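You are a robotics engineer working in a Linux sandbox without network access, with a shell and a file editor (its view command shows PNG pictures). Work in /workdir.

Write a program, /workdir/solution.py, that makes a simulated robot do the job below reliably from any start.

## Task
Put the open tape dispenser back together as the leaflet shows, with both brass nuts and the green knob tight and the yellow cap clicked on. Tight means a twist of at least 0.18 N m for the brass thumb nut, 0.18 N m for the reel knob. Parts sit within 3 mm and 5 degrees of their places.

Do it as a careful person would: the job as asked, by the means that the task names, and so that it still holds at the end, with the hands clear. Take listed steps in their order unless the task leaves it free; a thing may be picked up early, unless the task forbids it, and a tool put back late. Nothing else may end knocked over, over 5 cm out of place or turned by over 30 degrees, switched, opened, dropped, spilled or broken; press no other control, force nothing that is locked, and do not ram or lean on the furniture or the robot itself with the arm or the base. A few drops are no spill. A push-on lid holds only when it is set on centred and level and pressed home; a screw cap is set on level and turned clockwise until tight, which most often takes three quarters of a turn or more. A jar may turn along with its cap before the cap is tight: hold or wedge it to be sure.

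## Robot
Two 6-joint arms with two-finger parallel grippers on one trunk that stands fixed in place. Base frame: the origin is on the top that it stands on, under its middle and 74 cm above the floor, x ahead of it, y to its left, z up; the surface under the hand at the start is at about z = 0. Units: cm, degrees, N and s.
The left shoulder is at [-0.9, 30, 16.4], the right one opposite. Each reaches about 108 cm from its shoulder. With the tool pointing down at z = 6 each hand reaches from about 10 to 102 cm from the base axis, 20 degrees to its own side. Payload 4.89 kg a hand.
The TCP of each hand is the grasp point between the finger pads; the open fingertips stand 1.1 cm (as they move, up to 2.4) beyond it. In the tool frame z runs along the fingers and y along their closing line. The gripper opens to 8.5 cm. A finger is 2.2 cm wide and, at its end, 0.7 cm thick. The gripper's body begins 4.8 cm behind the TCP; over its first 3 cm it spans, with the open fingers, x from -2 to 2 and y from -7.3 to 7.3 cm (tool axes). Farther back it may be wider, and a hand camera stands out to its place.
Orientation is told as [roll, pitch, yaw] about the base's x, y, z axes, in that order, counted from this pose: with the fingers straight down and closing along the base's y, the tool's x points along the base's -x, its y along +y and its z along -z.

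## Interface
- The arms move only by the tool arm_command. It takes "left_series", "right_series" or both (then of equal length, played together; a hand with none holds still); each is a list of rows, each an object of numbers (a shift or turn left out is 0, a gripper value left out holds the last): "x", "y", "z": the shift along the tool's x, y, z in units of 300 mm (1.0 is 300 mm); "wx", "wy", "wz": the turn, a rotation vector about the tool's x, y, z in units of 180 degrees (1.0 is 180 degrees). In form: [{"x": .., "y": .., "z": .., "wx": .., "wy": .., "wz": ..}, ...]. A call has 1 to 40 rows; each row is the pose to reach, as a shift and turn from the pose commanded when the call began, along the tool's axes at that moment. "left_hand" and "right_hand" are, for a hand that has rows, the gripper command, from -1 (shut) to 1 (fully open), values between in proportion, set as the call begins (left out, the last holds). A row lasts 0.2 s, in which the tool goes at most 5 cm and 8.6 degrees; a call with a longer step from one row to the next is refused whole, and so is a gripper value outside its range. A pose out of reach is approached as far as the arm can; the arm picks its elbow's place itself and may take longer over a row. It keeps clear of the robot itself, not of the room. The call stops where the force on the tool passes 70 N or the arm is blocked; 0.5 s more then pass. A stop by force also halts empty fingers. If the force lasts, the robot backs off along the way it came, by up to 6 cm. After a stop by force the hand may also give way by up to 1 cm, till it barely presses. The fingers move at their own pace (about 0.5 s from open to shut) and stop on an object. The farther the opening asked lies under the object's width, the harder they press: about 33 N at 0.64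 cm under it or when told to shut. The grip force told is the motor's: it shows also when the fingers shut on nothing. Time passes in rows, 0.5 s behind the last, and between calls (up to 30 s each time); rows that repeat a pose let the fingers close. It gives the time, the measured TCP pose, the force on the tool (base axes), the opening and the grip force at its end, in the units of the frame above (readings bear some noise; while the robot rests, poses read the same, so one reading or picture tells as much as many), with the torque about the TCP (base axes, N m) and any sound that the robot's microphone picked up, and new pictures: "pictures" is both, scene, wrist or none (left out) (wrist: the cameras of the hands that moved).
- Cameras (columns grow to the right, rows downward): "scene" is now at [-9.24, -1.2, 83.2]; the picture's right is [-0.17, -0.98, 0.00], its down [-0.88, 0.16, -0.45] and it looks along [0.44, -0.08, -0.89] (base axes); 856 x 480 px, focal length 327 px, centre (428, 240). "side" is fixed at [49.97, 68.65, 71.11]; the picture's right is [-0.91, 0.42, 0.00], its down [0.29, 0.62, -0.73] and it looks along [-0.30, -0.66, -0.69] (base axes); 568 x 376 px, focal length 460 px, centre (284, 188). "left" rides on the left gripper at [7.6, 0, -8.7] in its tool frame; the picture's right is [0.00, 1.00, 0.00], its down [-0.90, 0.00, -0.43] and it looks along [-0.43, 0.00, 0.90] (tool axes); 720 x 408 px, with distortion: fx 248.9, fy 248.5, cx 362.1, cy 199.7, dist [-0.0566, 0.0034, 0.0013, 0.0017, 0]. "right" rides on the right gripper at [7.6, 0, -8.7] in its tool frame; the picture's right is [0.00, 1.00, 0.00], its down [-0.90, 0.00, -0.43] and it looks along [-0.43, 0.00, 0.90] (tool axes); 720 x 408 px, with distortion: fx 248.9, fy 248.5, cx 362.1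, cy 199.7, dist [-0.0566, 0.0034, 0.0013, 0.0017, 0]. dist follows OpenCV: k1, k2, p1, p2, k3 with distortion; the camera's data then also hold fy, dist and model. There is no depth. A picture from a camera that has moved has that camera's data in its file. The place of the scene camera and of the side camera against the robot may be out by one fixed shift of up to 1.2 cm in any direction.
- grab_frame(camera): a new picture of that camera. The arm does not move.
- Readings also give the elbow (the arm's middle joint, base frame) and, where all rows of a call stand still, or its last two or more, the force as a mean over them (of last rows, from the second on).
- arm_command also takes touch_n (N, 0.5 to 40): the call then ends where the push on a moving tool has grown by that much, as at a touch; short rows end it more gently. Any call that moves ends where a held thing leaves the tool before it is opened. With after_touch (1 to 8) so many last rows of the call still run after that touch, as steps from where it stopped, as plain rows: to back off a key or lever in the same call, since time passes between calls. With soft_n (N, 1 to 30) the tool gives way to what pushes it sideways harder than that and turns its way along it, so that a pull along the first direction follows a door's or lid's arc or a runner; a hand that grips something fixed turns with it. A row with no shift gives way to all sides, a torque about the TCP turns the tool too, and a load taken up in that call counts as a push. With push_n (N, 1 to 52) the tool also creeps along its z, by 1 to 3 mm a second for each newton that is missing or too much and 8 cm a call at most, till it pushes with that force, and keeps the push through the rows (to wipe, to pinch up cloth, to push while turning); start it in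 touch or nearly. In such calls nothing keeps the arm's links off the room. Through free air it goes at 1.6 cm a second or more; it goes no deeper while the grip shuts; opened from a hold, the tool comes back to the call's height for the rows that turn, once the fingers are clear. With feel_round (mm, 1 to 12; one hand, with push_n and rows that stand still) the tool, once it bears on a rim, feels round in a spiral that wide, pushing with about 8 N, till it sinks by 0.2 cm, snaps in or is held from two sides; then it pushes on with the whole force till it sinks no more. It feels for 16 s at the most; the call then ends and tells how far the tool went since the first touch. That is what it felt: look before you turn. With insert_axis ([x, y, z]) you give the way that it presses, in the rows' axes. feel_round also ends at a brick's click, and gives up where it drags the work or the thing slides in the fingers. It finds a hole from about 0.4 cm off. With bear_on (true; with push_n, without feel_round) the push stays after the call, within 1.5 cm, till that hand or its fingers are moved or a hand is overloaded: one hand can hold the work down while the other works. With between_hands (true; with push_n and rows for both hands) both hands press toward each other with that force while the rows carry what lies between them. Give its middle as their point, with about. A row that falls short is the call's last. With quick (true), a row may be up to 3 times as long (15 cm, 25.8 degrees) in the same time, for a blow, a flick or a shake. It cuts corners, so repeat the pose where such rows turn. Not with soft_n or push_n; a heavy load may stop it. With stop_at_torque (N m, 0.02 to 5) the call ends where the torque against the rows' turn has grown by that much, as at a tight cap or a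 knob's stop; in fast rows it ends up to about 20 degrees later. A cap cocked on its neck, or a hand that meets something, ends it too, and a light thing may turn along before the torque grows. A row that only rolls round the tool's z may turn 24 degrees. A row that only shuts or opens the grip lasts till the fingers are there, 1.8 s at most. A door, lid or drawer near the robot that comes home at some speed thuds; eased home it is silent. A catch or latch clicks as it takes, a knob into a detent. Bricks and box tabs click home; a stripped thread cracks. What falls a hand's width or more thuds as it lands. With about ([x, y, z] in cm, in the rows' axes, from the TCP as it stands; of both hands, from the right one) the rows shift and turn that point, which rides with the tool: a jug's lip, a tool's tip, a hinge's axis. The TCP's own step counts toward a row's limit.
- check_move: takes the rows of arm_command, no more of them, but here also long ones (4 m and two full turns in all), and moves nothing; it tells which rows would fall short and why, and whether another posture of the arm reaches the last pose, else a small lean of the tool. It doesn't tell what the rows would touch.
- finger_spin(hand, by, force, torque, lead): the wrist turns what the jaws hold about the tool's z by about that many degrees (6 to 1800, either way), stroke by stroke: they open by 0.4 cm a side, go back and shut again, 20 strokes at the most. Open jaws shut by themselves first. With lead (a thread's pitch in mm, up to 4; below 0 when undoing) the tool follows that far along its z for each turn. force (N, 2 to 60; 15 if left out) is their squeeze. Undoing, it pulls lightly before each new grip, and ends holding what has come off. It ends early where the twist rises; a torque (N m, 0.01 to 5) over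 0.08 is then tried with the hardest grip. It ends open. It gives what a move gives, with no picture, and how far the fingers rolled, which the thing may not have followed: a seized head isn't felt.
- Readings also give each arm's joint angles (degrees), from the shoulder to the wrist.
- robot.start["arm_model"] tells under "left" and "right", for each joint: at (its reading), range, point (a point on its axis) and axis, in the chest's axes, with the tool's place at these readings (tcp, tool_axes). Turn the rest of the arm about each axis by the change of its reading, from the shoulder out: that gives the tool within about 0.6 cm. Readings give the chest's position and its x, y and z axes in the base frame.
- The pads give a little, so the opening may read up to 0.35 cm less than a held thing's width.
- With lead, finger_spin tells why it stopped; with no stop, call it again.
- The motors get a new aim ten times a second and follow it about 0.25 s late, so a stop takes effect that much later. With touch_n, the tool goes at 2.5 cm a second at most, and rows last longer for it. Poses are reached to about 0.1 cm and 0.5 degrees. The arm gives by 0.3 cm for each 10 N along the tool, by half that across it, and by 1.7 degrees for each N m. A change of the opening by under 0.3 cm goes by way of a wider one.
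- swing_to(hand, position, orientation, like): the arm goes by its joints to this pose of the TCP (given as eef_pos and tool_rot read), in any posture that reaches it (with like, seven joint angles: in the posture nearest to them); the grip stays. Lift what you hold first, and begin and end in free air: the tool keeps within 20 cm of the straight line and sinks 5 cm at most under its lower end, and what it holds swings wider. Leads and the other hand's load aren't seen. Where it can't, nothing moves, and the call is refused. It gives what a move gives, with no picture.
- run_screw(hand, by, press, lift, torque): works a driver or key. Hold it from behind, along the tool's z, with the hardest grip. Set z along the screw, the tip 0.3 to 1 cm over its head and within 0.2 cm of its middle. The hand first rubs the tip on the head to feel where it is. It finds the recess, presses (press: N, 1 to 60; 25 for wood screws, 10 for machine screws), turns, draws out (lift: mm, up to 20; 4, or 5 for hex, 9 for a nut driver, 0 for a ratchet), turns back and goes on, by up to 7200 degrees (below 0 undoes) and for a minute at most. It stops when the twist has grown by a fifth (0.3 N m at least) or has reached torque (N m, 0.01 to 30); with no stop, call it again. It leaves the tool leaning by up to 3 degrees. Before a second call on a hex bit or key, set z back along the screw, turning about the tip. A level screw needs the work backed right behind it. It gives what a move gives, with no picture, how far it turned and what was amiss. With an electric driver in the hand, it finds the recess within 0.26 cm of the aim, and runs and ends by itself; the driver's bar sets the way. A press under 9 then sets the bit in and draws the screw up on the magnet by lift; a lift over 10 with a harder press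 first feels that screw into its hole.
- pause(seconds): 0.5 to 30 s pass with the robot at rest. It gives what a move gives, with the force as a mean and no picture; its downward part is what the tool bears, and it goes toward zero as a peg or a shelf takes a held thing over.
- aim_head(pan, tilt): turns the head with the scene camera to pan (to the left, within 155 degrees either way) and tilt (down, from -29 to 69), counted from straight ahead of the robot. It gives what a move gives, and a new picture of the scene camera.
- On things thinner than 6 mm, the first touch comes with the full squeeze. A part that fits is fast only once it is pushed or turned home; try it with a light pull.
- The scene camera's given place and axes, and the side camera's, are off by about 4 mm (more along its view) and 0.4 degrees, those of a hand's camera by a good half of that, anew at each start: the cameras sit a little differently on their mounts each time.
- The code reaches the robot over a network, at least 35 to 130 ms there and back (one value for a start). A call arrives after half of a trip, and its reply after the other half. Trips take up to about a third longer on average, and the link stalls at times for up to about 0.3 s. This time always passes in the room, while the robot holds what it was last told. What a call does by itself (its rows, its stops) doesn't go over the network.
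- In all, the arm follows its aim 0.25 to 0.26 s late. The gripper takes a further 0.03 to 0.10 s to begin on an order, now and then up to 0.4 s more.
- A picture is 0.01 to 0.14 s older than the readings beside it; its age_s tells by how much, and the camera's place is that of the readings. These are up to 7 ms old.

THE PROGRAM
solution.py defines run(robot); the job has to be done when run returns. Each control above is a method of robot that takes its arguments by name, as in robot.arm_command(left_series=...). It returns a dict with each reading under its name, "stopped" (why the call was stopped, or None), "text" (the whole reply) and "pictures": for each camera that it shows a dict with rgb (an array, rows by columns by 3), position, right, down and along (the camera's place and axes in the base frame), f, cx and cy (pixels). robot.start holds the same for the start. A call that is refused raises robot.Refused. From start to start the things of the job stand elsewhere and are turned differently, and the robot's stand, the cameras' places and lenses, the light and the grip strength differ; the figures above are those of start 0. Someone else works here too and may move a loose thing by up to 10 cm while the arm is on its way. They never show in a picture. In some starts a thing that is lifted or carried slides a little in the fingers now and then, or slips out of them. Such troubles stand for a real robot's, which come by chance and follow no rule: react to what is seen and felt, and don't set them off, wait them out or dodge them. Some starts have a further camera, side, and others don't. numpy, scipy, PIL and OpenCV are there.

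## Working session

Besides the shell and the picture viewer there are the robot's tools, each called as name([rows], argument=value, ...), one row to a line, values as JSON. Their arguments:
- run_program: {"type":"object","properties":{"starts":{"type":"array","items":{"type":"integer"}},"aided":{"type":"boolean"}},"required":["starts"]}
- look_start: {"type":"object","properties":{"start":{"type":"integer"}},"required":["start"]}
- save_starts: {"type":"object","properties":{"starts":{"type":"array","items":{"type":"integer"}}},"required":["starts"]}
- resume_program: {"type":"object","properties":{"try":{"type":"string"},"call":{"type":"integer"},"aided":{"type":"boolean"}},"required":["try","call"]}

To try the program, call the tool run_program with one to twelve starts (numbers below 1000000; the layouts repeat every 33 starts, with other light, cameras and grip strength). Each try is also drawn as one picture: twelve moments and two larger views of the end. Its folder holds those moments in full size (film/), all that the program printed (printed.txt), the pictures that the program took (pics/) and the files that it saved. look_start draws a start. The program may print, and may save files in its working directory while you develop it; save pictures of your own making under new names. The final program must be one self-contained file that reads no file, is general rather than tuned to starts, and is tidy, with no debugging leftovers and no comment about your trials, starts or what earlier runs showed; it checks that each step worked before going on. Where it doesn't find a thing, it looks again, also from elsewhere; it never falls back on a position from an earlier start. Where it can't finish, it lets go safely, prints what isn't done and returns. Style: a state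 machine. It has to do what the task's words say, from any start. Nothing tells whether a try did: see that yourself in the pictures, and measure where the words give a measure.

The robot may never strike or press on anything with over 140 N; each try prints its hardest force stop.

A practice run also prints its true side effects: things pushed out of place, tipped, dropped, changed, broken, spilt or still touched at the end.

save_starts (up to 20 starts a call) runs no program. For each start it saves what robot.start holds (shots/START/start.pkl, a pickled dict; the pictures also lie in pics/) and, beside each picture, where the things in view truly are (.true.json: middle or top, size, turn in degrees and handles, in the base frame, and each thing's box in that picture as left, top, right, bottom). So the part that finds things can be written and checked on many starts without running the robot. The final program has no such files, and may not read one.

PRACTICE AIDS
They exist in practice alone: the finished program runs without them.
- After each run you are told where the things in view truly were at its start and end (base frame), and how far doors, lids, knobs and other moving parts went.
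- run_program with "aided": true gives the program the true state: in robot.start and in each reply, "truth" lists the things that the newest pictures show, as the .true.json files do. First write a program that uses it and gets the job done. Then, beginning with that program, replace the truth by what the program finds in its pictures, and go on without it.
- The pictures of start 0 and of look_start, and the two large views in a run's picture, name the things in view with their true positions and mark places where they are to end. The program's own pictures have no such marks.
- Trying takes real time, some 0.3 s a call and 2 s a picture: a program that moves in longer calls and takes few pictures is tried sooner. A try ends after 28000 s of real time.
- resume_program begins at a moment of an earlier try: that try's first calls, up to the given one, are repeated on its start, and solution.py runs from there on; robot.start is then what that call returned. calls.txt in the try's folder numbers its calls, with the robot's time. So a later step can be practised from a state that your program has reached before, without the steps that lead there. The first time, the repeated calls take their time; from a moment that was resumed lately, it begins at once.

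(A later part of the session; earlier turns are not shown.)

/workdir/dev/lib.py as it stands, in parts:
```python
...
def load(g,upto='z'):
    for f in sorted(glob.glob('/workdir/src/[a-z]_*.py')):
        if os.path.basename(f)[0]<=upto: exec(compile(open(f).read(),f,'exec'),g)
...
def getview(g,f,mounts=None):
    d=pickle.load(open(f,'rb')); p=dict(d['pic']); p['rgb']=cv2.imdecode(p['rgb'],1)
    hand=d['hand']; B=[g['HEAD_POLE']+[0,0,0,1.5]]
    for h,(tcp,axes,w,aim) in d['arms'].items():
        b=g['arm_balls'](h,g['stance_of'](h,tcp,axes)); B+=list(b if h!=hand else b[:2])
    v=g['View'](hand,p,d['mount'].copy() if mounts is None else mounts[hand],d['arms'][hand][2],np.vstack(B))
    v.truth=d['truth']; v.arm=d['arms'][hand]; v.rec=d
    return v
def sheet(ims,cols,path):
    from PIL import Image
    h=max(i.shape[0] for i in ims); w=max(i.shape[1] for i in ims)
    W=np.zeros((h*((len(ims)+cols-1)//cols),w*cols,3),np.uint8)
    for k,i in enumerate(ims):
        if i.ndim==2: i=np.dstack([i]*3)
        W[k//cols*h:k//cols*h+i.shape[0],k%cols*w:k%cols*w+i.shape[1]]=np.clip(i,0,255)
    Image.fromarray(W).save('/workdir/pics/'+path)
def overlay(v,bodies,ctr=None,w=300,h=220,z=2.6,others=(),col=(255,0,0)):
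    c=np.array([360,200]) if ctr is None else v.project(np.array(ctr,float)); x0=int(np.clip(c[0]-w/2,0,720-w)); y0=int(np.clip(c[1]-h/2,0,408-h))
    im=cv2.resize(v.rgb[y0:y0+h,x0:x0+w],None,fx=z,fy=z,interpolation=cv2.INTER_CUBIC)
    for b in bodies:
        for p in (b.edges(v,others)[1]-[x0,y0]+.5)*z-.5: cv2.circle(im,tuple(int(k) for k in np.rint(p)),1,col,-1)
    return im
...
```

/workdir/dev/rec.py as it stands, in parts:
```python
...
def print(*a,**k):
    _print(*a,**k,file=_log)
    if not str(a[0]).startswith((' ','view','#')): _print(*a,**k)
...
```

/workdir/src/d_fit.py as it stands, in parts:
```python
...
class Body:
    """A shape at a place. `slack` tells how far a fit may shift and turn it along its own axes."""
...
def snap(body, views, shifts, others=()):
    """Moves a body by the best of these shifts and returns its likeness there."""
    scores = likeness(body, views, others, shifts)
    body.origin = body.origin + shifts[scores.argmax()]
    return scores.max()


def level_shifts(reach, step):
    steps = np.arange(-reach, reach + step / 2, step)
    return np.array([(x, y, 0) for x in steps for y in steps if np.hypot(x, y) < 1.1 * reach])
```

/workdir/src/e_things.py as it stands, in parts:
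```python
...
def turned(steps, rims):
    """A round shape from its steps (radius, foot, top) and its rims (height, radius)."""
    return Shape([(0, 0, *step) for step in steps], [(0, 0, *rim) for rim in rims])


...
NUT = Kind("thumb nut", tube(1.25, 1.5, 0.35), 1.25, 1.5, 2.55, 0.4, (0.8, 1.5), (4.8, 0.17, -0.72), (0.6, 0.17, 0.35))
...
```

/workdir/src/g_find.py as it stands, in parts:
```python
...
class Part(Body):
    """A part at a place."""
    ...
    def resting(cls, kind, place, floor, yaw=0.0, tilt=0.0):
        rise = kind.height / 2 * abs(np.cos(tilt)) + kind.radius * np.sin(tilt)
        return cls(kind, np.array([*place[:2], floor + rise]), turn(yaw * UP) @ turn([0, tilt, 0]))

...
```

```bash
cd /workdir; cat src/p_job.py; cat dev/rec.py; cat dev/lib.py
```

```text
# ---------------------------------------------------------------- the job

SURVEY = [(28, 14, 28, -93, -11), (34, 17, 32, -42, -22), (47, 25, 33, 15, -12), (38, 58, 27, 88, -16), (38, 38, 27, 150, -14)]
ROUND_THE_CASE = [(-165, -15), (-75, 20), (15, -15), (95, 10)]
UNSEEN = Body(Shape(blocks=[([63, -150, 0], [90, 150, 150]), ([54, -35, 0], [63, 40, 26])]), np.zeros(3))
SHUT, NEARLY_SHUT = 0.0, 0.6
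TIGHT, SPIN_TORQUE = 0.23, 0.3
MOST_VISITS = {"SURVEY": 6, "INSPECT": 10, "APPROACH": 14, "GRASP": 9, "SET_DOWN": 7, "ALIGN": 8, "TIGHTEN": 4, "PRESS": 4}


class State(Enum):
    SURVEY = auto()     # find the case, the fixtures and the loose parts
    CHOOSE = auto()     # pick the part for the next step
    INSPECT = auto()    # look at a doubtful part from several sides
    APPROACH = auto()   # go over the part and measure its place
    GRASP = auto()
    SET_DOWN = auto()   # put the held part on a free spot, to take it anew
    ALIGN = auto()      # carry it over its shaft
    INSERT = auto()
    TIGHTEN = auto()
    PRESS = auto()
    CHECK = auto()      # see that it sits on its shaft
    FINISH = auto()
    END = auto()


class Job:
    """The state machine. Each state is the method of its name, and returns the next state."""

    def __init__(self, robot):
        self.rig = Rig(robot)
        self.mover = Mover(self.rig, [UNSEEN])
        self.scene = self.planner = None
        self.steps = list(STEPS)
        self.visits = Counter()
        self.part = self.grip = None
        self.holding = self.straight = self.inspected = self.tight = False
        self.yaw = 0.0

    def run(self):
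        state = State.SURVEY
        while state is not State.END:
            self.visits[state.name] += 1
            if self.visits[state.name] > MOST_VISITS.get(state.name, np.inf):
                print(f"Giving up: {state.name.lower()} was tried too often.")
                state = State.FINISH
            self.note(state)  #DEV
            try:
                state = getattr(self, state.name.lower())()
            except Dropped:
                print(f"The {self.grip.kind.name} left the fingers.")
                self.let_go()
                state = State.CHECK if state in (State.INSERT, State.TIGHTEN) else State.SURVEY
            except (NoWay, self.rig.robot.Refused) as reason:
                print(f"No way in {state.name.lower()}: {reason}")
                state = State.END if state is State.FINISH else State.SET_DOWN if self.holding else State.SURVEY
        print("Not done: " + "; ".join(map(str, self.steps)) if self.steps else "The dispenser is put together.")

    # ------------------------------------------------------------ small moves and measures

    @property
    def step(self):
        return self.steps[0]

    @property
    def hand(self):
        return self.grip.hand

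    @property
    def arm(self):
        return self.rig.arms[self.hand]

    def held(self):
        return self.grip.part(self.arm.tcp, self.arm.axes)

    def shift(self, by, opening=None, **options):
        return self.mover.line(self.hand, (self.arm.aim[0] + by, self.arm.aim[1]), opening, **options)

    def set_fingers(self, opening):
        return self.shift(0 * UP, opening, settle=3)

    def reach(self, tcp, **options):
        """Takes the TCP to a place nearby, making up for what the arm falls short."""
        reply = self.shift(tcp - self.arm.tcp, settle=1, **options)
        for _ in range(2):
            miss = tcp - self.arm.tcp
            if not reply["complete"] or (np.hypot(*miss[:2]) < 0.06 and abs(miss[2]) < 0.12):
                break
            reply = self.shift(miss, settle=1, **options)
        return reply["complete"]

    def let_go(self):
        """Opens the fingers and lifts them clear."""
        self.holding = False
        self.mover.load[self.hand] = np.zeros((0, 4))
        self.set_fingers(self.grip.opening)
        self.shift(max(TALLEST_THING + 4.5 - self.arm.tcp[2], 0) * UP, settle=2)

    def look_around(self, hand, target, distance, sides, opening=None):
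        """Views of a target from these sides (yaw and tilt in degrees, as for the left hand)."""
        views = [self.mover.peek(hand, eye_poses(target, distance, yaw * DEG * MIRROR[hand][1], tilt * DEG), opening)
                 for yaw, tilt in sides]
        return [view for view in views if view]

    def refit_case(self, views, others=()):
        """Corrects the case's place by close views; false if the case is not about there."""
        case = self.scene.case
        before = case.origin, case.axes
        snap(case, views, level_shifts(0.6, 0.1), others)
        adjust([case], views, others=others)
        self.note("case", case.origin - before[0], angle_between(case.axes, before[1]) / DEG, likeness(case, views, others))  #DEV
        if likeness(case, views, others) > 0.33:
            return True
        case.origin, case.axes = before
        return False

    def refit_grip(self, view, slack):
        """Corrects the grip by where a view shows the part between the fingers; slack is in tool axes."""
        arm, part = self.arm, self.held()
        fingers = Body(Shape(blocks=gripper_boxes(arm.opening)[:-3]), arm.tcp, arm.axes)
        to_part = np.abs(part.axes.T @ arm.axes)
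        part.slack = np.concatenate([to_part @ slack[:3], to_part @ slack[3:]])
        views = [view.unmasked()]
        adjust([part], views, (5, 3, 2, 1.5, 1.5), [fingers])
        self.note("grip", (part.centre - self.held().centre) @ arm.axes, part.tilt / DEG, likeness(part, views, [fingers]))  #DEV
        self.grip = Grip(self.hand, part, (arm.tcp, arm.axes), self.grip.opening)

    # ------------------------------------------------------------ the states

    def survey(self):
        first, views = self.scene is None, []
        if first:
            self.rig.call("aim_head", pan=0, tilt=60)
            self.mover.draw_in()
        wander = (self.visits["SURVEY"] - 1) * 2.4
        for hand, (x, y, z, yaw, tilt) in itertools.product(HANDS, SURVEY):
            place = np.array([x, y, z]) + min(wander, 5) * heading(wander + x)
            yaw += min(10 * wander, 30) * np.sin(wander)
            poses = [(each * MIRROR[hand], tool_axes(yaw * DEG * MIRROR[hand][1], tilt * DEG)) for each in (place, np.array([x, y, z]))]
            views.append(self.mover.peek(hand, poses, NEARLY_SHUT))
        views = [view for view in views if view]
        case = find_case(CASE if first else self.scene.case.shape, views)
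        fixtures = find_fixtures(views, case)
        self.mover.solids = [case, *fixtures]
        if first:
            for hand in HANDS[::-1]:
                close = self.look_around(hand, case.origin + 7 * UP, 19, ROUND_THE_CASE, NEARLY_SHUT)
                self.rig.arms[hand].mount[:] = 0
                adjust([case], close, (12, 8, 5, 3, 2, 1.5, 1.5), calibrate=[hand] if close else [])
            for fixture in fixtures[:2]:
                adjust([fixture], views, others=[case])
        self.note("survey case", case.origin, likeness(case, views))  #DEV
        if likeness(case, views) < 0.35:
            return State.SURVEY
        self.scene = Scene(case, fixtures)
        self.planner = Planner(self.scene)
        self.scene.find_parts([step.kind for step in self.steps], views)
        return State.CHOOSE

    def choose(self):
        if not self.steps:
            return State.FINISH
        parts = [part for part in self.scene.parts if part.kind is self.step.kind]
        if not parts:
            return State.CHECK if self.visits["GRASP"] else State.SURVEY
        self.part = max(parts, key=lambda part: part.score - part.tipped)
        self.inspected = False
        return State.INSPECT if self.part.tipped or self.part.score < 0.42 else State.APPROACH

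    def inspect(self):
        part, views = self.part, []
        for hand in sorted(HANDS, key=lambda hand: np.linalg.norm(part.centre - [30, 25, 0] * MIRROR[hand])):
            if len(views) < 3:
                views += self.look_around(hand, part.centre, 19, [(-120, -20), (-30, 0), (60, -20), (150, 0)], NEARLY_SHUT)
        seen = self.scene.recognise(part.kind, part.centre[:2], np.arctan2(part.axes[1, 0], part.axes[0, 0]), views, 1.5)
        self.note("inspect", len(views), seen.centre, seen.tilt / DEG, seen.score)  #DEV
        self.scene.parts.remove(part)
        if seen.score < 0.3:
            return State.SURVEY
        self.scene.parts.append(seen)
        self.part, self.inspected = seen, True
        return State.APPROACH

    def approach(self):
        part = self.part
        self.grip = self.planner.straight_grip(part, self.step)
        self.straight = self.grip is not None
        self.grip = self.grip or self.planner.any_grip(part)
        if self.grip is None:
            raise NoWay(f"no room to grip the {part.kind.name}")
        tcp, axes = self.grip.pose(part)
        rise = max(part.centre[2] + part.kind.height / 2 + 2.2, 5.5) - (tcp[2] - 2.4)
        self.mover.travel(self.hand, (tcp + rise * UP, axes), self.grip.opening + 1.6, [(tcp, axes)])
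        views, before = [self.rig.look(self.hand)], part.origin
        snap(part, views, level_shifts(0.6, 0.1), [self.scene.case])
        part.slack *= np.abs(np.r_[part.axes[2], 1 - np.abs(part.axes[2])]) < 0.5
        adjust([part], views, (3, 2, 1.5, 1.5), [self.scene.case])
        part.rate(views, [self.scene.case])
        self.note("approach", self.straight, part.centre, part.origin - before, part.score)  #DEV
        if part.score < (0.2 if self.inspected else 0.4):
            part.origin = before
            return State.SURVEY if self.inspected else State.INSPECT
        return State.GRASP

    def grasp(self):
        part, arm = self.part, self.arm
        tcp = self.grip.pose(part)[0]
        above = max(part.centre[2] + part.kind.height / 2 + 0.6 - (tcp[2] - 2.4), 1.0)
        self.shift(tcp + above * UP - arm.tcp, self.grip.opening, settle=1)
        if self.reach(tcp, touch_n=5) or abs(arm.tcp[2] - tcp[2]) < 0.2:
            self.set_fingers(SHUT)
            if -0.4 - 0.7 * (part.kind is SPOOL and part.tipped) < arm.opening - part.kind.width < 0.3:
                part.origin = part.origin + arm.axes[:, 1] * ((arm.tcp - tcp) @ arm.axes[:, 1])
                self.grip = Grip(self.hand, part, (arm.tcp, arm.axes), self.grip.opening)
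                self.holding = True
                self.refit_grip(self.rig.look(self.hand), np.array([0.1, 0, 0, 0, 0, 0]))
                self.mover.load[self.hand] = covering_balls(self.held(), arm.tcp, arm.axes)
                on_its_shaft = np.linalg.norm((part.centre - self.scene.seated(self.step).centre)[:2]) < 0.5
                if on_its_shaft and self.step.pitch_mm:
                    return State.TIGHTEN
                return State.ALIGN if self.straight else State.SET_DOWN
        self.let_go()
        return State.INSPECT

    def set_down(self):
        pose = self.planner.resting_place(self.grip, self.part)
        if pose is None:
            raise NoWay("no free spot")
        tcp, axes = pose
        self.mover.travel(self.hand, (tcp + 1.5 * UP, axes), onward=[pose])
        self.shift(tcp - 0.5 * UP - self.arm.tcp, touch_n=3, shift=0.25)
        held = self.held()
        self.let_go()
        self.scene.parts.remove(self.part)
        stands = self.planner.resting_tilt(self.grip)[1]
        self.part = Part.resting(held.kind, held.centre, 0, np.arctan2(held.axes[1, 0], held.axes[0, 0]))
        self.scene.parts.append(self.part)
        self.inspected = False
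        return State.APPROACH if stands else State.INSPECT

    def align(self):
        step = self.step
        merit, self.yaw = self.planner.seating(self.grip, step)
        if merit == -np.inf:
            return State.SET_DOWN
        over, seated = (self.grip.pose(self.scene.seated(step, self.yaw, foot)) for foot in (max(step.shaft.tip + 2, 12.6), step.seat))
        self.mover.travel(self.hand, over, onward=[seated])
        if self.arm.opening < step.kind.width - 0.5:
            raise Dropped
        view = self.rig.look(self.hand)
        self.refit_grip(view, np.array([0.02, 0, 0.3, 0, 0.0, 0]))
        if not self.refit_case([view], [self.held()]):
            views = self.look_around(other(self.hand), self.scene.case.origin + 5 * UP, 30, ROUND_THE_CASE, NEARLY_SHUT)
            moved = find_case(self.scene.case.shape, views)
            self.scene.case.origin, self.scene.case.axes = moved.origin, moved.axes
            return State.ALIGN
        return State.INSERT

    def foot(self):
        """The height of the held part's foot."""
        return self.held().centre[2] - self.step.kind.height / 2

    def insert(self):
        step, tip = self.step, self.step.shaft.tip
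        target = self.scene.seated(step, self.yaw, tip + 0.35)
        if step.kind is BAR:
            self.mover.line(self.hand, (self.arm.aim[0], self.grip.pose(target)[1]), settle=1)
        self.reach(self.arm.tcp + target.centre - self.held().centre, touch_n=5)
        self.note("engage", self.scene.case.local(self.held().centre) - [step.shaft.x, step.shaft.y, 0])  #DEV
        goal = step.seat + step.thread
        self.shift((goal - 0.3 - self.foot()) * UP, touch_n=4 if step.kind is CAP else 6, settle=1)
        if self.foot() > goal + 0.25:
            self.rig.follow({self.hand: [self.arm.aim] * 2}, push_n=10, feel_round=4)
        self.note("inserted", self.foot(), goal)  #DEV
        if self.foot() > goal + 0.3:
            self.shift(max(tip + 1 - self.foot(), 0) * UP)
            return State.ALIGN
        if step.pitch_mm:
            return State.TIGHTEN
        self.let_go()
        return State.CHECK

    def tighten(self):
        step, arm = self.step, self.arm
        self.holding = False
        for _ in range(5):
            reply = self.rig.call("finger_spin", hand=self.hand, by=1800, force=15, torque=SPIN_TORQUE, lead=step.pitch_mm)
            arm.resync()
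            if "stopped:" in reply["text"]:
                break
        if "shut on nothing" not in reply["text"]:
            self.probe()  #DEV
            self.set_fingers(SHUT)
            twist = straight(arm.aim, (arm.aim[0], arm.aim[1] @ turn(30 * DEG * UP)), turn_step=3 * DEG)
            self.tight = "torque grew" in self.rig.follow({self.hand: twist}, stop_at_torque=TIGHT)["text"]
        self.let_go()
        return State.CHECK

    def press(self):
        axes = self.grip.pose(self.scene.seated(self.step, self.yaw))[1]
        top = self.scene.seated(self.step).origin + (CAP.height + fingertip(SHUT)) * UP
        self.mover.travel(self.hand, (top + 2.5 * UP, axes), SHUT, [(top, axes)])
        self.reach(top + 1.2 * UP)
        self.shift(-1.7 * UP, touch_n=15, shift=0.2)
        self.rig.cap_clicked |= self.arm.tcp[2] < top[2] + 0.1
        self.let_go()
        return State.CHECK

    def check(self):
        step, scene = self.step, self.scene
        seat = scene.seated(step)
        views = [self.rig.look(self.hand)] if np.linalg.norm((self.arm.tcp - seat.centre)[:2]) < 6 else []
        for more in ([], ROUND_THE_CASE):
            views += self.look_around(self.hand, seat.centre, 19, more, NEARLY_SHUT)
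            if views:
                self.refit_case(views, [seat])
                part = scene.on_shaft(step, views)
                self.note("check", len(views), part.origin[2], step.seat, part.score)  #DEV
                seated = part.score > 0.35 and part.origin[2] < step.seat + 0.25
                if seated:
                    break
        if not views or part.score < 0.35:
            return State.SURVEY
        scene.parts = [each for each in scene.parts if each is not self.part] + [part] * (not seated)
        self.part = part
        if step.kind is CAP and not self.rig.cap_clicked:
            return State.PRESS
        if not seated or (step.pitch_mm and not self.tight):
            return State.APPROACH
        scene.add_to_case(self.steps.pop(0))
        self.visits.clear()
        self.tight = False
        return State.CHOOSE

    def finish(self):
        if self.holding:
            with contextlib.suppress(NoWay, Dropped):
                self.set_down()
        self.mover.draw_in()
        return State.END


def run(robot):
    Job(robot).run()
# ---- development recorder
import pickle, time, json
np.set_printoptions(suppress=True,precision=2,linewidth=200)
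_log=open('log.txt','w',buffering=1); _print=print
def print(*a,**k):
    _print(*a,**k,file=_log)
    if not str(a[0]).startswith((' ','view','#')): _print(*a,**k)
_look=Rig.look; _n=[0]; T0=time.time(); _J=[None]
def _note(self,*a):
    _J[0]=self
    a=[round(float(x),2) if isinstance(x,(float,np.floating)) else x for x in a]
    if isinstance(a[0],State):
        print('##',_c[0],round(getattr(self.rig,'t',0)),a[0].name,self.steps and self.step)
        try:
            sc=self.scene; K=lambda p:p and ([s.kind for s in STEPS].index(p.kind),p.centre,p.axes,p.score)
            pickle.dump(dict(state=a[0].name,left=len(self.steps),mounts={h:x.mount for h,x in self.rig.arms.items()},case=sc and (sc.case.origin,sc.case.axes),fx=sc and [(b.origin,b.axes,b.shape.blocks) for b in sc.fixtures],parts=sc and [K(p) for p in sc.parts],part=K(self.part),grip=self.grip and (self.grip.hand,self.grip.tcp,self.grip.axes,self.grip.opening),holding=self.holding,straight=self.straight,yaw=self.yaw,view=_n[0]),open('s%04d.pkl'%_c[0],'wb'))
        except Exception as e: print('# nostate',e)
    else: print('#',*a)
Job.note=_note
def look(self,hand):
    box={}
    g=self.robot.grab_frame
    class P:
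        def grab_frame(s,camera):
            box['r']=g(camera=camera); return box['r']
    rob=self.robot; self.robot=P()
    try: v=_look(self,hand)
    finally: self.robot=rob
    _c[0]+=1
    r=box['r']; p=dict(r['pictures'][hand]); p['rgb']=cv2.imencode('.png',p['rgb'])[1]
    pickle.dump(dict(hand=hand,pic=p,truth=r.get('truth'),mount=self.arms[hand].mount.copy(),arms={h:(a.tcp,a.axes,a.opening,a.aim) for h,a in self.arms.items()},t=getattr(self,'t',0)),open('v%03d.pkl'%_n[0],'wb'))
    J=_J[0]; tr=''
    if J and J.part is not None and J.steps and r.get('truth'):
        c=J.held().centre if J.holding else J.part.centre; w=J.part.kind.name.split()[-1 if J.part.kind not in (PINCH,FEED) else 0]
        T=sorted([t for t in r['truth'] if w in t['name'].split()],key=lambda t:np.linalg.norm(t['centre']-c))
        if T: tr='true %s tilt %s off(tool) %s'%(T[0]['centre'],T[0]['tilt'],(T[0]['centre']-c)@self.arms[hand].axes)
    print('view',_n[0],hand,tr); v.n=_n[0]; _n[0]+=1
    return v
Rig.look=look
_call=Rig.call; _c=[0]
def call(self,control,**a):
    rob=self.robot; box={}
    class P:
        def __getattr__(s,n):
            def f(**k):
                box['r']=getattr(rob,n)(**k); return box['r']
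            return f
    self.robot=P()
    try: return _call(self,control,**a)
    finally:
        self.robot=rob; _c[0]+=1
        if 'r' in box:
            r=box['r']; self.t=r['time']
            hs=[h for h in HANDS if h+'_series' in a] or [a.get('hand','left')]
            opt={k:(round(v,2) if isinstance(v,float) else v) for k,v in a.items() if not k.endswith('_series')}
            extra=[l for l in r['text'].split('\n') if not l.startswith(('time','left_','right_','chest','head','truth')) and 'allow a turn' not in l]
            for h in hs:
                A=self.arms[h]
                print('  %.1f %s%s n%d %s -> %s %s F%s T%s w%.2f g%.0f %s'%(r["time"],"" if control=="arm_command" else control+" ",h[0],len(a.get(h+'_series',[])),opt,A.tcp,r[h+'_tool_rot'],A.force,A.torque,A.opening,A.grip_force,extra or ''))
Rig.call=call
PROBE=True
def _probe(self):
    if not PROBE or self.step.shaft is PINCH_STUD or 'truth' not in self.rig.robot.start: return
    h=self.hand; rig=self.rig; A=self.arm; w=self.step.kind.name.split()[-1]; out=[]
    room=(self.arm.stance[5]/DEG)
    if room<-110: self.mover.line(h,(A.aim[0],A.aim[1]@turn(-60*DEG*UP)),settle=1)
    if room>100: self.mover.line(h,(A.aim[0],A.aim[1]@turn(60*DEG*UP)),settle=1)
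    self.set_fingers(0)
    for d in [0]+[4]*4+[-8]*9+[4]*18:
        r=rig.follow({h:[(A.aim[0],A.aim[1]@turn(d*DEG*UP))]},pictures='wrist')
        t=min([t for t in r['truth'] if w in t['name']],key=lambda t:np.linalg.norm(t['centre']-A.tcp)); c=[t for t in r['truth'] if 'case' in t['name']][0]
        if not out: y0=t['yaw']-c['yaw']; f0=r[h+'_tool_rot'][2]
        out.append('%.0f/%.0f/%.0f'%(wrap((f0-r[h+'_tool_rot'][2])*DEG)/DEG,wrap((y0-t['yaw']+c['yaw'])*DEG)/DEG,100*A.torque[2]))
        if 'heard' in r['text']: out.append(r['text'].split('heard')[1][:20])
    print('# PROBE',w,' '.join(out)); self.set_fingers(self.grip.opening)
Job.probe=_probe
import glob,os
def load(g,upto='z'):
    for f in sorted(glob.glob('/workdir/src/[a-z]_*.py')):
        if os.path.basename(f)[0]<=upto: exec(compile(open(f).read(),f,'exec'),g)
import pickle, cv2, numpy as np
np.set_printoptions(suppress=True,precision=3,linewidth=200)
def getview(g,f,mounts=None):
    d=pickle.load(open(f,'rb')); p=dict(d['pic']); p['rgb']=cv2.imdecode(p['rgb'],1)
    hand=d['hand']; B=[g['HEAD_POLE']+[0,0,0,1.5]]
    for h,(tcp,axes,w,aim) in d['arms'].items():
        b=g['arm_balls'](h,g['stance_of'](h,tcp,axes)); B+=list(b if h!=hand else b[:2])
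    v=g['View'](hand,p,d['mount'].copy() if mounts is None else mounts[hand],d['arms'][hand][2],np.vstack(B))
    v.truth=d['truth']; v.arm=d['arms'][hand]; v.rec=d
    return v
def sheet(ims,cols,path):
    from PIL import Image
    h=max(i.shape[0] for i in ims); w=max(i.shape[1] for i in ims)
    W=np.zeros((h*((len(ims)+cols-1)//cols),w*cols,3),np.uint8)
    for k,i in enumerate(ims):
        if i.ndim==2: i=np.dstack([i]*3)
        W[k//cols*h:k//cols*h+i.shape[0],k%cols*w:k%cols*w+i.shape[1]]=np.clip(i,0,255)
    Image.fromarray(W).save('/workdir/pics/'+path)
def overlay(v,bodies,ctr=None,w=300,h=220,z=2.6,others=(),col=(255,0,0)):
    c=np.array([360,200]) if ctr is None else v.project(np.array(ctr,float)); x0=int(np.clip(c[0]-w/2,0,720-w)); y0=int(np.clip(c[1]-h/2,0,408-h))
    im=cv2.resize(v.rgb[y0:y0+h,x0:x0+w],None,fx=z,fy=z,interpolation=cv2.INTER_CUBIC)
    for b in bodies:
        for p in (b.edges(v,others)[1]-[x0,y0]+.5)*z-.5: cv2.circle(im,tuple(int(k) for k in np.rint(p)),1,col,-1)
    return im
KEY={'bush':'bush','nut':'nut','bar':'bar','spool':'spool','case':'case','sleeve':'sleeve','flange':'flange','hub':'hub','knob':'knob','cap':'cap','roll':'roll'}
def kind_of(name):
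    w=name.split()
    return 'feed' if 'feed' in w else 'pinch' if 'pinch' in w else KEY.get(w[-1])
def truth_of(views):
    out={}
    for v in views:
        for t in v.truth or []:
            k=kind_of(t['name'])
            if k and abs(t['centre'][1])<64 and not any(k==o[0] and np.linalg.norm(np.subtract(o[1],t['centre']))<.6 for o in out): out[(k,tuple(t['centre']))]=dict(t,kind=k)
    return list(out.values())
def survey(g,run):
    F=sorted(glob.glob('/workdir/runs/%s/v*.pkl'%run))[:18]; M={h:np.zeros(6) for h in g['HANDS']}
    V=[getview(g,f,M) for f in F]; c=g['find_case'](g['CASE'],V[:10]); fx=g['find_fixtures'](V[:10],c)
    for h in g['HANDS']: g['adjust']([c],[v for v in V[10:] if v.hand==h],(12,8,5,3,2,1.5,1.5),calibrate=[h])
    return V,c,fx
def cached(g,run):
    p='/workdir/runs/%s/cache.pkl'%run
    if not os.path.exists(p):
        V,c,fx=survey(g,run); pickle.dump(dict(M={v.hand:v.mount for v in V},B=[(b.origin,b.axes,b.shape.blocks) for b in [c]+fx]),open(p,'wb'))
    d=pickle.load(open(p,'rb')); V=[getview(g,f,d['M']) for f in sorted(glob.glob('/workdir/runs/%s/v*.pkl'%run))[:18]]
    B=[g['Body'](g[n] if n else g['Shape'](blocks=bl),o,a,g['FLAT_SLACK']) for n,(o,a,bl) in zip(('CASE','TRAY','LEAFLET',None),d['B'])]
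    return V,B[0],B[1:]

def short(k): return kind_of(k.name)
def scene(g,run):
    V,c,fx=cached(g,run); S=g['Scene'](c,fx); p='/workdir/runs/%s/parts.pkl'%run; K={short(s.kind):s.kind for s in g['STEPS']}
    if not os.path.exists(p):
        S.find_parts([s.kind for s in g['STEPS']],V[:10]); pickle.dump([(short(q.kind),q.centre,q.axes) for q in S.parts],open(p,'wb'))
    S.parts=[g['Part'](K[k],c_,a) for k,c_,a in pickle.load(open(p,'rb'))]
    return S,V
```

```bash
cd /workdir; cat dev/v.py; cat dev/show.sh; grep -n "^##\|^#\|^view\|left the" runs/026_start21/log.txt | awk 'NR>150' | cut -c1-190 | head -120
```

```text
import sys; sys.path[:0]=['/workdir/dev']
import lib,pickle,cv2,numpy as np
# v.py run zoom x0 y0 w h cols idx...
run=sys.argv[1]; z=float(sys.argv[2]); x0,y0,w,h,cols=map(int,sys.argv[3:8]); ims=[]
for i in sys.argv[8:]:
    r=run
    if ':' in i: r,i=i.split(':')
    im=cv2.imdecode(pickle.load(open('/workdir/runs/%s/v%03d.pkl'%(r,int(i)),'rb'))['pic']['rgb'],1)
    im=cv2.resize(im[y0:y0+h,x0:x0+w],None,fx=z,fy=z,interpolation=cv2.INTER_CUBIC if z>1 else cv2.INTER_AREA); cv2.putText(im,i,(3,18),0,.6,(255,0,255),2); ims.append(im)
lib.sheet(ims,cols,'a.png')
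#!/bin/bash
sed -E 's/\[[0-9]+ [0-9.]+\] arm_co//; s/np.float64//g; s/; the commanded pose[^]]*//; s/stopped in row/STOP/; s/the force on the tool changed by as much as was asked/touch/; s/ \((left|right) hand\)//; s/ +/ /g; s/\{.(left|right)_hand.: ([-0-9.]*)\}/h\2/; s/ \{\}//; s/the (left|right) tool went since the first touch/went/; s/\[ /[/g' "$1" | cut -c1-${2:-260}
281:## 182 386 CHECK sleeve on the feed-side stud
282:view 53 left true [49.1, 2.5, 7.0] tilt 0 off(tool) [-37.95 -19.94  -5.2 ]
283:# case [ 0.02 -0.01  0.  ] 0.01 0.5
284:# check 1 5.2 5.0 0.73
285:## 183 386 CHOOSE bridge bar on the row of shafts
286:## 183 386 APPROACH bridge bar on the row of shafts
288:view 54 left true [40.7, 22.0, 2.3] tilt 0 off(tool) [-0.05  0.03 -0.  ]
289:# approach True [40.7  22.04  2.3 ] [ 0.03 -0.01  0.  ] 0.74
290:## 185 389 GRASP bridge bar on the row of shafts
294:view 55 left true [40.7, 22.0, 2.3] tilt 0 off(tool) [-0.04  0.04 -0.  ]
295:# grip [-0.01 -0.   -0.  ] 0.0 0.8
296:## 189 393 ALIGN bridge bar on the row of shafts
298:view 56 left true [48.9, -3.0, 13.3] tilt 0 off(tool) [-0.07 -0.02 -0.05]
299:# grip [-0.01 -0.   -0.03] 0.14 0.78
300:# case [0.03 0.   0.  ] 0.11 0.81
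301:## 191 396 INSERT bridge bar on the row of shafts
306:# engage [ 0.02 -0.02 11.57]
309:# inserted 8.95 9.0
312:## 199 408 CHECK bridge bar on the row of shafts
313:view 57 left true [48.8, -3.0, 9.3] tilt 0 off(tool) [-24.64   9.08  -7.23]
314:# case [-0.04 -0.01  0.  ] 0.04 0.77
315:# check 1 8.9 9.0 0.54
316:## 200 408 CHOOSE thumb nut on the pinch-side stud
317:## 200 408 APPROACH thumb nut on the pinch-side stud
319:view 58 left true [16.5, 8.2, 0.8] tilt 0 off(tool) [ 0.01 -0.04 -0.05]
320:# approach True [16.5   8.21  0.75] [-0.03 -0.01  0.  ] 0.6
321:## 202 412 GRASP thumb nut on the pinch-side stud
327:view 59 left true [16.6, 8.2, 0.8] tilt 1 off(tool) [-0.08  0.01 -0.05]
328:# grip [-0.02  0.   -0.  ] 0.0 0.47
329:## 208 418 ALIGN thumb nut on the pinch-side stud
331:view 60 left true [48.6, -8.6, 13.7] tilt 1 off(tool) [ 0.04  0.03 -0.06]
332:# grip [-0.    0.    0.01] 0.1 0.41
333:# case [0.02 0.01 0.  ] 0.06 0.75
334:## 210 422 INSERT thumb nut on the pinch-side stud
336:# engage [ 0.03  0.04 12.03]
338:# inserted 10.16 10.1
339:## 212 425 TIGHTEN thumb nut on the pinch-side stud
347:## 219 580 CHECK thumb nut on the pinch-side stud
348:view 61 left true [43.2, 10.7, 1.6] tilt 0 off(tool) [-26.73  -1.71  -0.56]
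349:# case [ 0.01 -0.07  0.  ] 0.2 0.77
350:# check 1 9.5 9.6 0.62
351:## 220 580 CHOOSE thumb nut on the feed-side stud
352:## 220 580 APPROACH thumb nut on the feed-side stud
354:view 62 left true [43.2, 10.7, 1.6] tilt 0 off(tool) [-0.05 -0.02 -0.05]
355:# approach True [43.16 10.77  1.55] [-0.02  0.02  0.  ] 0.62
356:## 222 583 GRASP thumb nut on the feed-side stud
361:view 63 left true [43.2, 10.8, 1.6] tilt 2 off(tool) [-0.01 -0.01 -0.05]
362:# grip [-0.04 -0.    0.  ] 0.0 0.5
363:## 227 588 ALIGN thumb nut on the feed-side stud
364:  591.6 l n12 {} -> [48.98  2.36 15.73] [0.2, 0.0, -1.8] F[-0.4  0.2 -0.2] T[ 0.01 -0.02  0.  ] w0.00 g27 ['heard: thud', 'stopped in row 12 (left hand): the held thing left the tool; th
365:The thumb nut left the fingers.
368:## 230 594 SURVEY thumb nut on the feed-side stud
370:view 64 left true [45.9, 7.2, 0.8] tilt 0 off(tool) [-3.54  2.89  0.07]
372:view 65 left true [45.9, 7.2, 0.8] tilt 0 off(tool) [-4.39 -0.87 -0.95]
374:view 66 left true [45.9, 7.2, 0.8] tilt 0 off(tool) [-1.81 -4.18  0.39]
376:view 67 left true [45.9, 7.2, 0.8] tilt 0 off(tool) [ 3.17 -2.83  1.69]
378:view 68 left true [45.9, 7.2, 0.8] tilt 0 off(tool) [3.84 1.77 1.75]
380:view 69 right true [45.9, 7.2, 0.8] tilt 0 off(tool) [ 3.53 -2.51  1.47]
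382:view 70 right true [45.9, 7.2, 0.8] tilt 0 off(tool) [ 0.1  -4.49  0.86]
384:view 71 right true [45.9, 7.2, 0.8] tilt 0 off(tool) [-3.62 -2.8   0.  ]
386:view 72 right true [45.9, 7.2, 0.8] tilt 0 off(tool) [-3.77  2.57 -0.31]
388:view 73 right true [45.9, 7.2, 0.8] tilt 0 off(tool) [0.35 4.48 0.84]
389:# survey case [41.04 -2.91  0.  ] 0.64
390:## 250 626 CHOOSE thumb nut on the feed-side stud
391:## 250 626 APPROACH thumb nut on the feed-side stud
393:view 74 left true [45.9, 7.2, 0.8] tilt 0 off(tool) [-0.08  0.08 -0.03]
394:# approach False [45.85  7.3   0.75] [0.04 0.03 0.  ] 0.41
395:## 252 659 GRASP thumb nut on the feed-side stud
401:view 75 left true [45.9, 7.2, 0.8] tilt 1 off(tool) [-0.11  0.01 -0.03]
402:# grip [-0.04  0.    0.01] 0.0 0.49
403:## 258 665 SET_DOWN thumb nut on the feed-side stud
404:  667.4 l n15 {} -> [36.2   4.55 16.  ] [0.4, -10.5, -81.0] F[-0.7  0.2 -0.6] T[-0.03  0.    0.01] w0.02 g26 ['stopped in row 7 (left hand): the held thing left the tool; the commanded p
405:The thumb nut left the fingers.
408:## 261 670 SURVEY thumb nut on the feed-side stud
410:view 76 left true [46.2, 8.1, 0.8] tilt 0 off(tool) [0.71 0.48 0.08]
412:view 77 left true [46.2, 8.1, 0.8] tilt 0 off(tool) [ 0.09  0.85 -0.02]
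414:view 78 left true [46.2, 8.1, 0.8] tilt 0 off(tool) [-0.65  0.52 -0.19]
416:view 79 left true [46.2, 8.1, 0.8] tilt 0 off(tool) [-0.66 -0.49 -0.24]
418:view 80 left true [46.2, 8.1, 0.8] tilt 0 off(tool) [ 0.12 -0.85 -0.03]
420:view 81 right true [46.2, 8.1, 0.8] tilt 0 off(tool) [-0.82 -0.12 -0.21]
422:view 82 right true [46.2, 8.1, 0.8] tilt 0 off(tool) [-0.56  0.58 -0.28]
424:view 83 right true [46.2, 8.1, 0.8] tilt 0 off(tool) [ 0.16  0.84 -0.02]
426:view 84 right true [46.2, 8.1, 0.8] tilt 0 off(tool) [0.83 0.1  0.19]
428:view 85 right true [46.2, 8.1, 0.8] tilt 0 off(tool) [ 0.49 -0.7   0.07]
429:# survey case [41.05 -2.89  0.  ] 0.65
430:## 281 702 CHOOSE thumb nut on the feed-side stud
431:## 281 702 APPROACH thumb nut on the feed-side stud
433:view 86 left true [46.2, 8.1, 0.8] tilt 0 off(tool) [ 0.03 -0.01 -0.05]
434:# approach True [46.23  8.03  0.75] [ 0.03 -0.1   0.  ] 0.63
435:## 283 733 GRASP thumb nut on the feed-side stud
440:view 87 left true [46.2, 8.1, 0.8] tilt 1 off(tool) [-0.07 -0.02 -0.05]
441:# grip [-0.07  0.   -0.  ] 0.0 0.57
442:## 288 738 ALIGN thumb nut on the feed-side stud
443:  740.5 l n18 {} -> [46.87  7.   15.94] [0.0, 0.1, 72.2] F[-0.4  0.2  0.3] T[-0.03 -0.02 -0.01] w0.00 g30 ['stopped in row 7 (left hand): the held thing left the tool; the commanded pose
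444:The thumb nut left the fingers.
447:## 291 744 SURVEY thumb nut on the feed-side stud
449:view 88 left true [42.5, 7.4, 0.8] tilt 180 off(tool) [-2.46 -2.76 -0.54]
451:view 89 left true [42.5, 7.4, 0.8] tilt 180 off(tool) [ 0.53 -3.69  0.17]
453:view 90 left true [42.5, 7.4, 0.8] tilt 180 off(tool) [ 3.33 -1.55  0.65]
455:view 91 left true [42.5, 7.4, 0.8] tilt 180 off(tool) [2.41 2.79 0.62]
457:view 92 left true [42.5, 7.4, 0.8] tilt 180 off(tool) [-1.25  3.5  -0.36]
459:view 93 right true [42.5, 7.4, 0.8] tilt 180 off(tool) [-1.43  3.44 -0.33]
461:view 94 right true [42.5, 7.4, 0.8] tilt 180 off(tool) [1.63 3.3  0.61]
463:view 95 right true [42.5, 7.4, 0.8] tilt 180 off(tool) [3.65 0.34 0.73]
465:view 96 right true [42.5, 7.4, 0.8] tilt 180 off(tool) [ 1.35 -3.47  0.32]
467:view 97 right true [42.5, 7.4, 0.8] tilt 180 off(tool) [-2.31 -2.87 -0.64]
468:# survey case [41.07 -2.92  0.  ] 0.61
469:## 311 780 CHOOSE thumb nut on the feed-side stud
470:## 311 780 APPROACH thumb nut on the feed-side stud
472:view 98 left true [42.5, 7.4, 0.8] tilt 180 off(tool) [ 0.18 -0.05 -0.05]
473:# approach True [42.5   7.19  0.75] [ 0.05 -0.39  0.  ] 0.47
474:## 313 804 GRASP thumb nut on the feed-side stud
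479:view 99 left true [42.5, 7.4, 0.8] tilt 180 off(tool) [-0.21 -0.03 -0.05]
480:# grip [ 0.03  0.   -0.  ] 0.0 0.08
481:## 318 809 ALIGN thumb nut on the feed-side stud
483:view 100 left true [49.4, 2.4, 13.7] tilt 180 off(tool) [-0.2   0.03  0.05]
484:# grip [0.   0.   0.28] 0.1 0.28
485:# case [-0.05  0.16  0.  ] 0.05 0.67
486:## 320 814 INSERT thumb nut on the feed-side stud
490:# engage [ 0.05  0.03 12.  ]
```

```bash
cd /workdir; python3 -c "
import json
d=json.load(open('start0/pics/000_scene.true.json')) if __import__('os').path.exists('start0/pics/000_scene.true.json') else None
print(d)
" | cut -c1-2500; ls start0/pics runs/026_start21 | head -30; ls pics
```

```text
None
runs/026_start21:
calls.txt
film
film.png
log.txt
pics
printed.txt
s0000.pkl
s0041.pkl
s0043.pkl
s0047.pkl
s0049.pkl
s0055.pkl
s0056.pkl
s0058.pkl
s0064.pkl
s0067.pkl
s0072.pkl
s0073.pkl
s0076.pkl
s0082.pkl
s0084.pkl
s0091.pkl
s0092.pkl
s0094.pkl
s0099.pkl
s0103.pkl
s0105.pkl
s0110.pkl
s0112.pkl
a.png
b.png
leaf0.png
leaf1.png
leaf2.png
m0.png
m1.png
m2.png
```

```bash
cd /workdir; python3 dev/v.py 026_start21 3.5 290 150 140 130 3 86 87 60 98 99 100
```

```text
(no output)
```

View /workdir/pics/a.png

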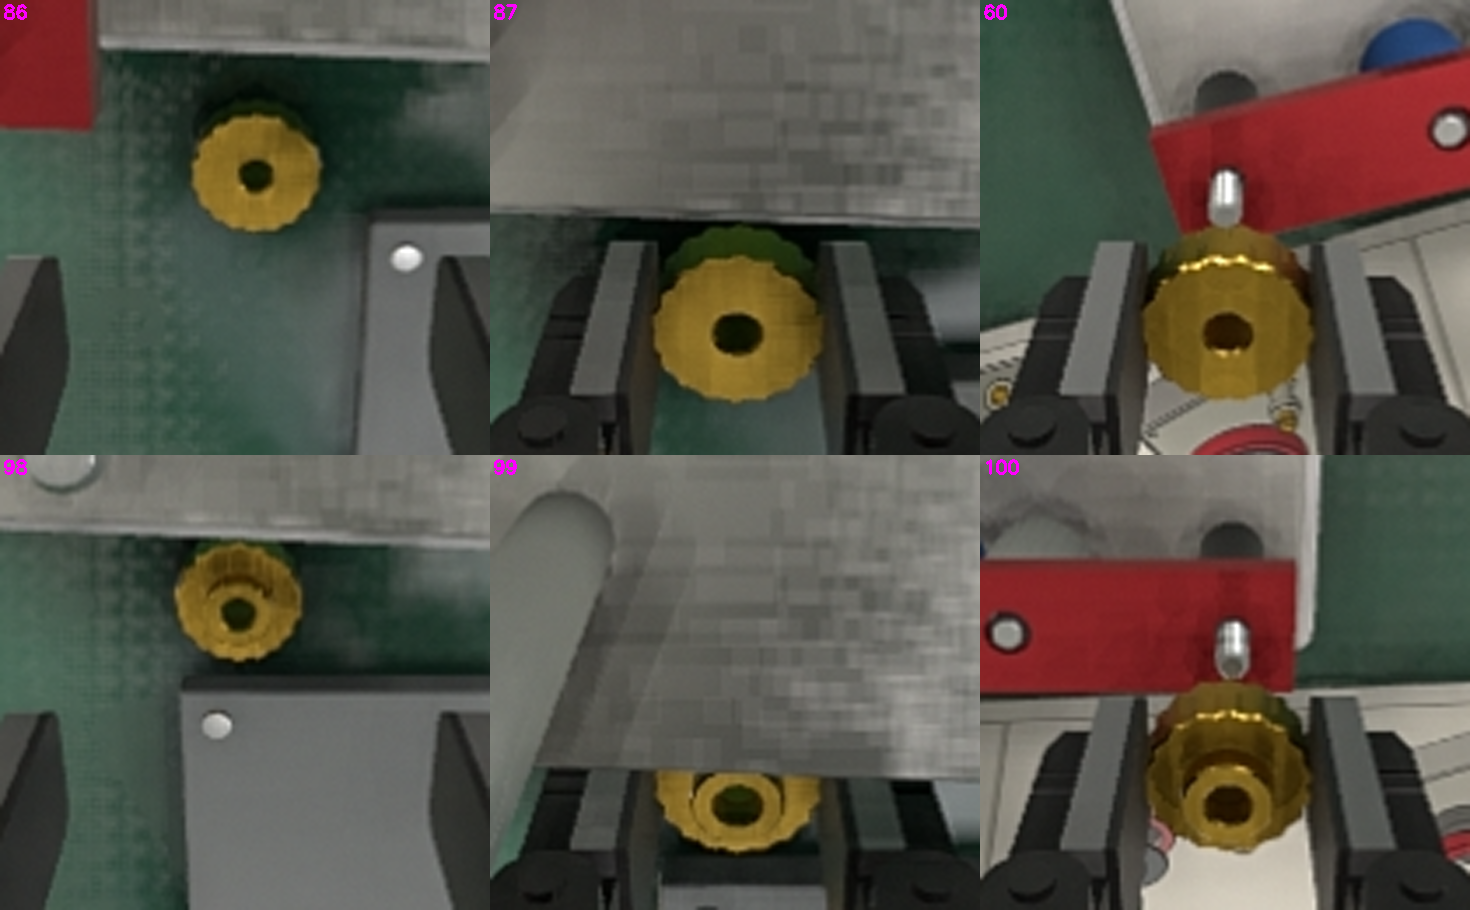

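```bash
cd /workdir; cat > dev/n1.py <<'E'
import sys; sys.path[:0]=['/workdir/dev']
import lib; lib.load(globals(),'g')
from lib import *
V=[getview(globals(),'runs/026_start21/v%03d.pkl'%i) for i in range(88,101)]
ims=[]
b=Part.resting(NUT,[42.5,7.4],0,0,np.pi)
# fit circles
for name,zs,rs in (('collar',[1.5],np.arange(.5,.85,.025)),('disc',np.arange(.7,1.3,.05),[1.2,1.25])):
    best=[]
    for z in zs:
        for r in rs:
            sh=turned([], [(z,r),(1.5,0.35)]); sh.posts=np.array([[0,0,.01,0,.01]])
            B=Body(sh,[42.5,7.4,0]); s=snap(B,V[-3:-2]+V[:10],level_shifts(.2,.03))
            best.append((round(s,3),round(z,2),round(r,3),B.origin))
    print(name,sorted(best,key=lambda t:-t[0])[:4])
for v in V[:11]:
    ims.append(overlay(v,[],[42.5,7.4,.75],50,50,7))
sheet(ims,4,'a.png')
E
python3 dev/n1.py
```

```text
collar [(np.float64(0.488), 1.5, np.float64(0.5), array([42.45,  7.53,  0.  ])), (np.float64(0.482), 1.5, np.float64(0.7), array([42.45,  7.5 ,  0.  ])), (np.float64(0.477), 1.5, np.float64(0.725), array([42.45,  7.5 ,  0.  ])), (np.float64(0.474), 1.5, np.float64(0.675), array([42.45,  7.5 ,  0.  ]))]
disc [(np.float64(0.612), np.float64(0.8), 1.25, array([42.45,  7.5 ,  0.  ])), (np.float64(0.612), np.float64(0.85), 1.25, array([42.45,  7.5 ,  0.  ])), (np.float64(0.611), np.float64(0.9), 1.25, array([42.45,  7.5 ,  0.  ])), (np.float64(0.61), np.float64(0.75), 1.25, array([42.45,  7.5 ,  0.  ]))]
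```

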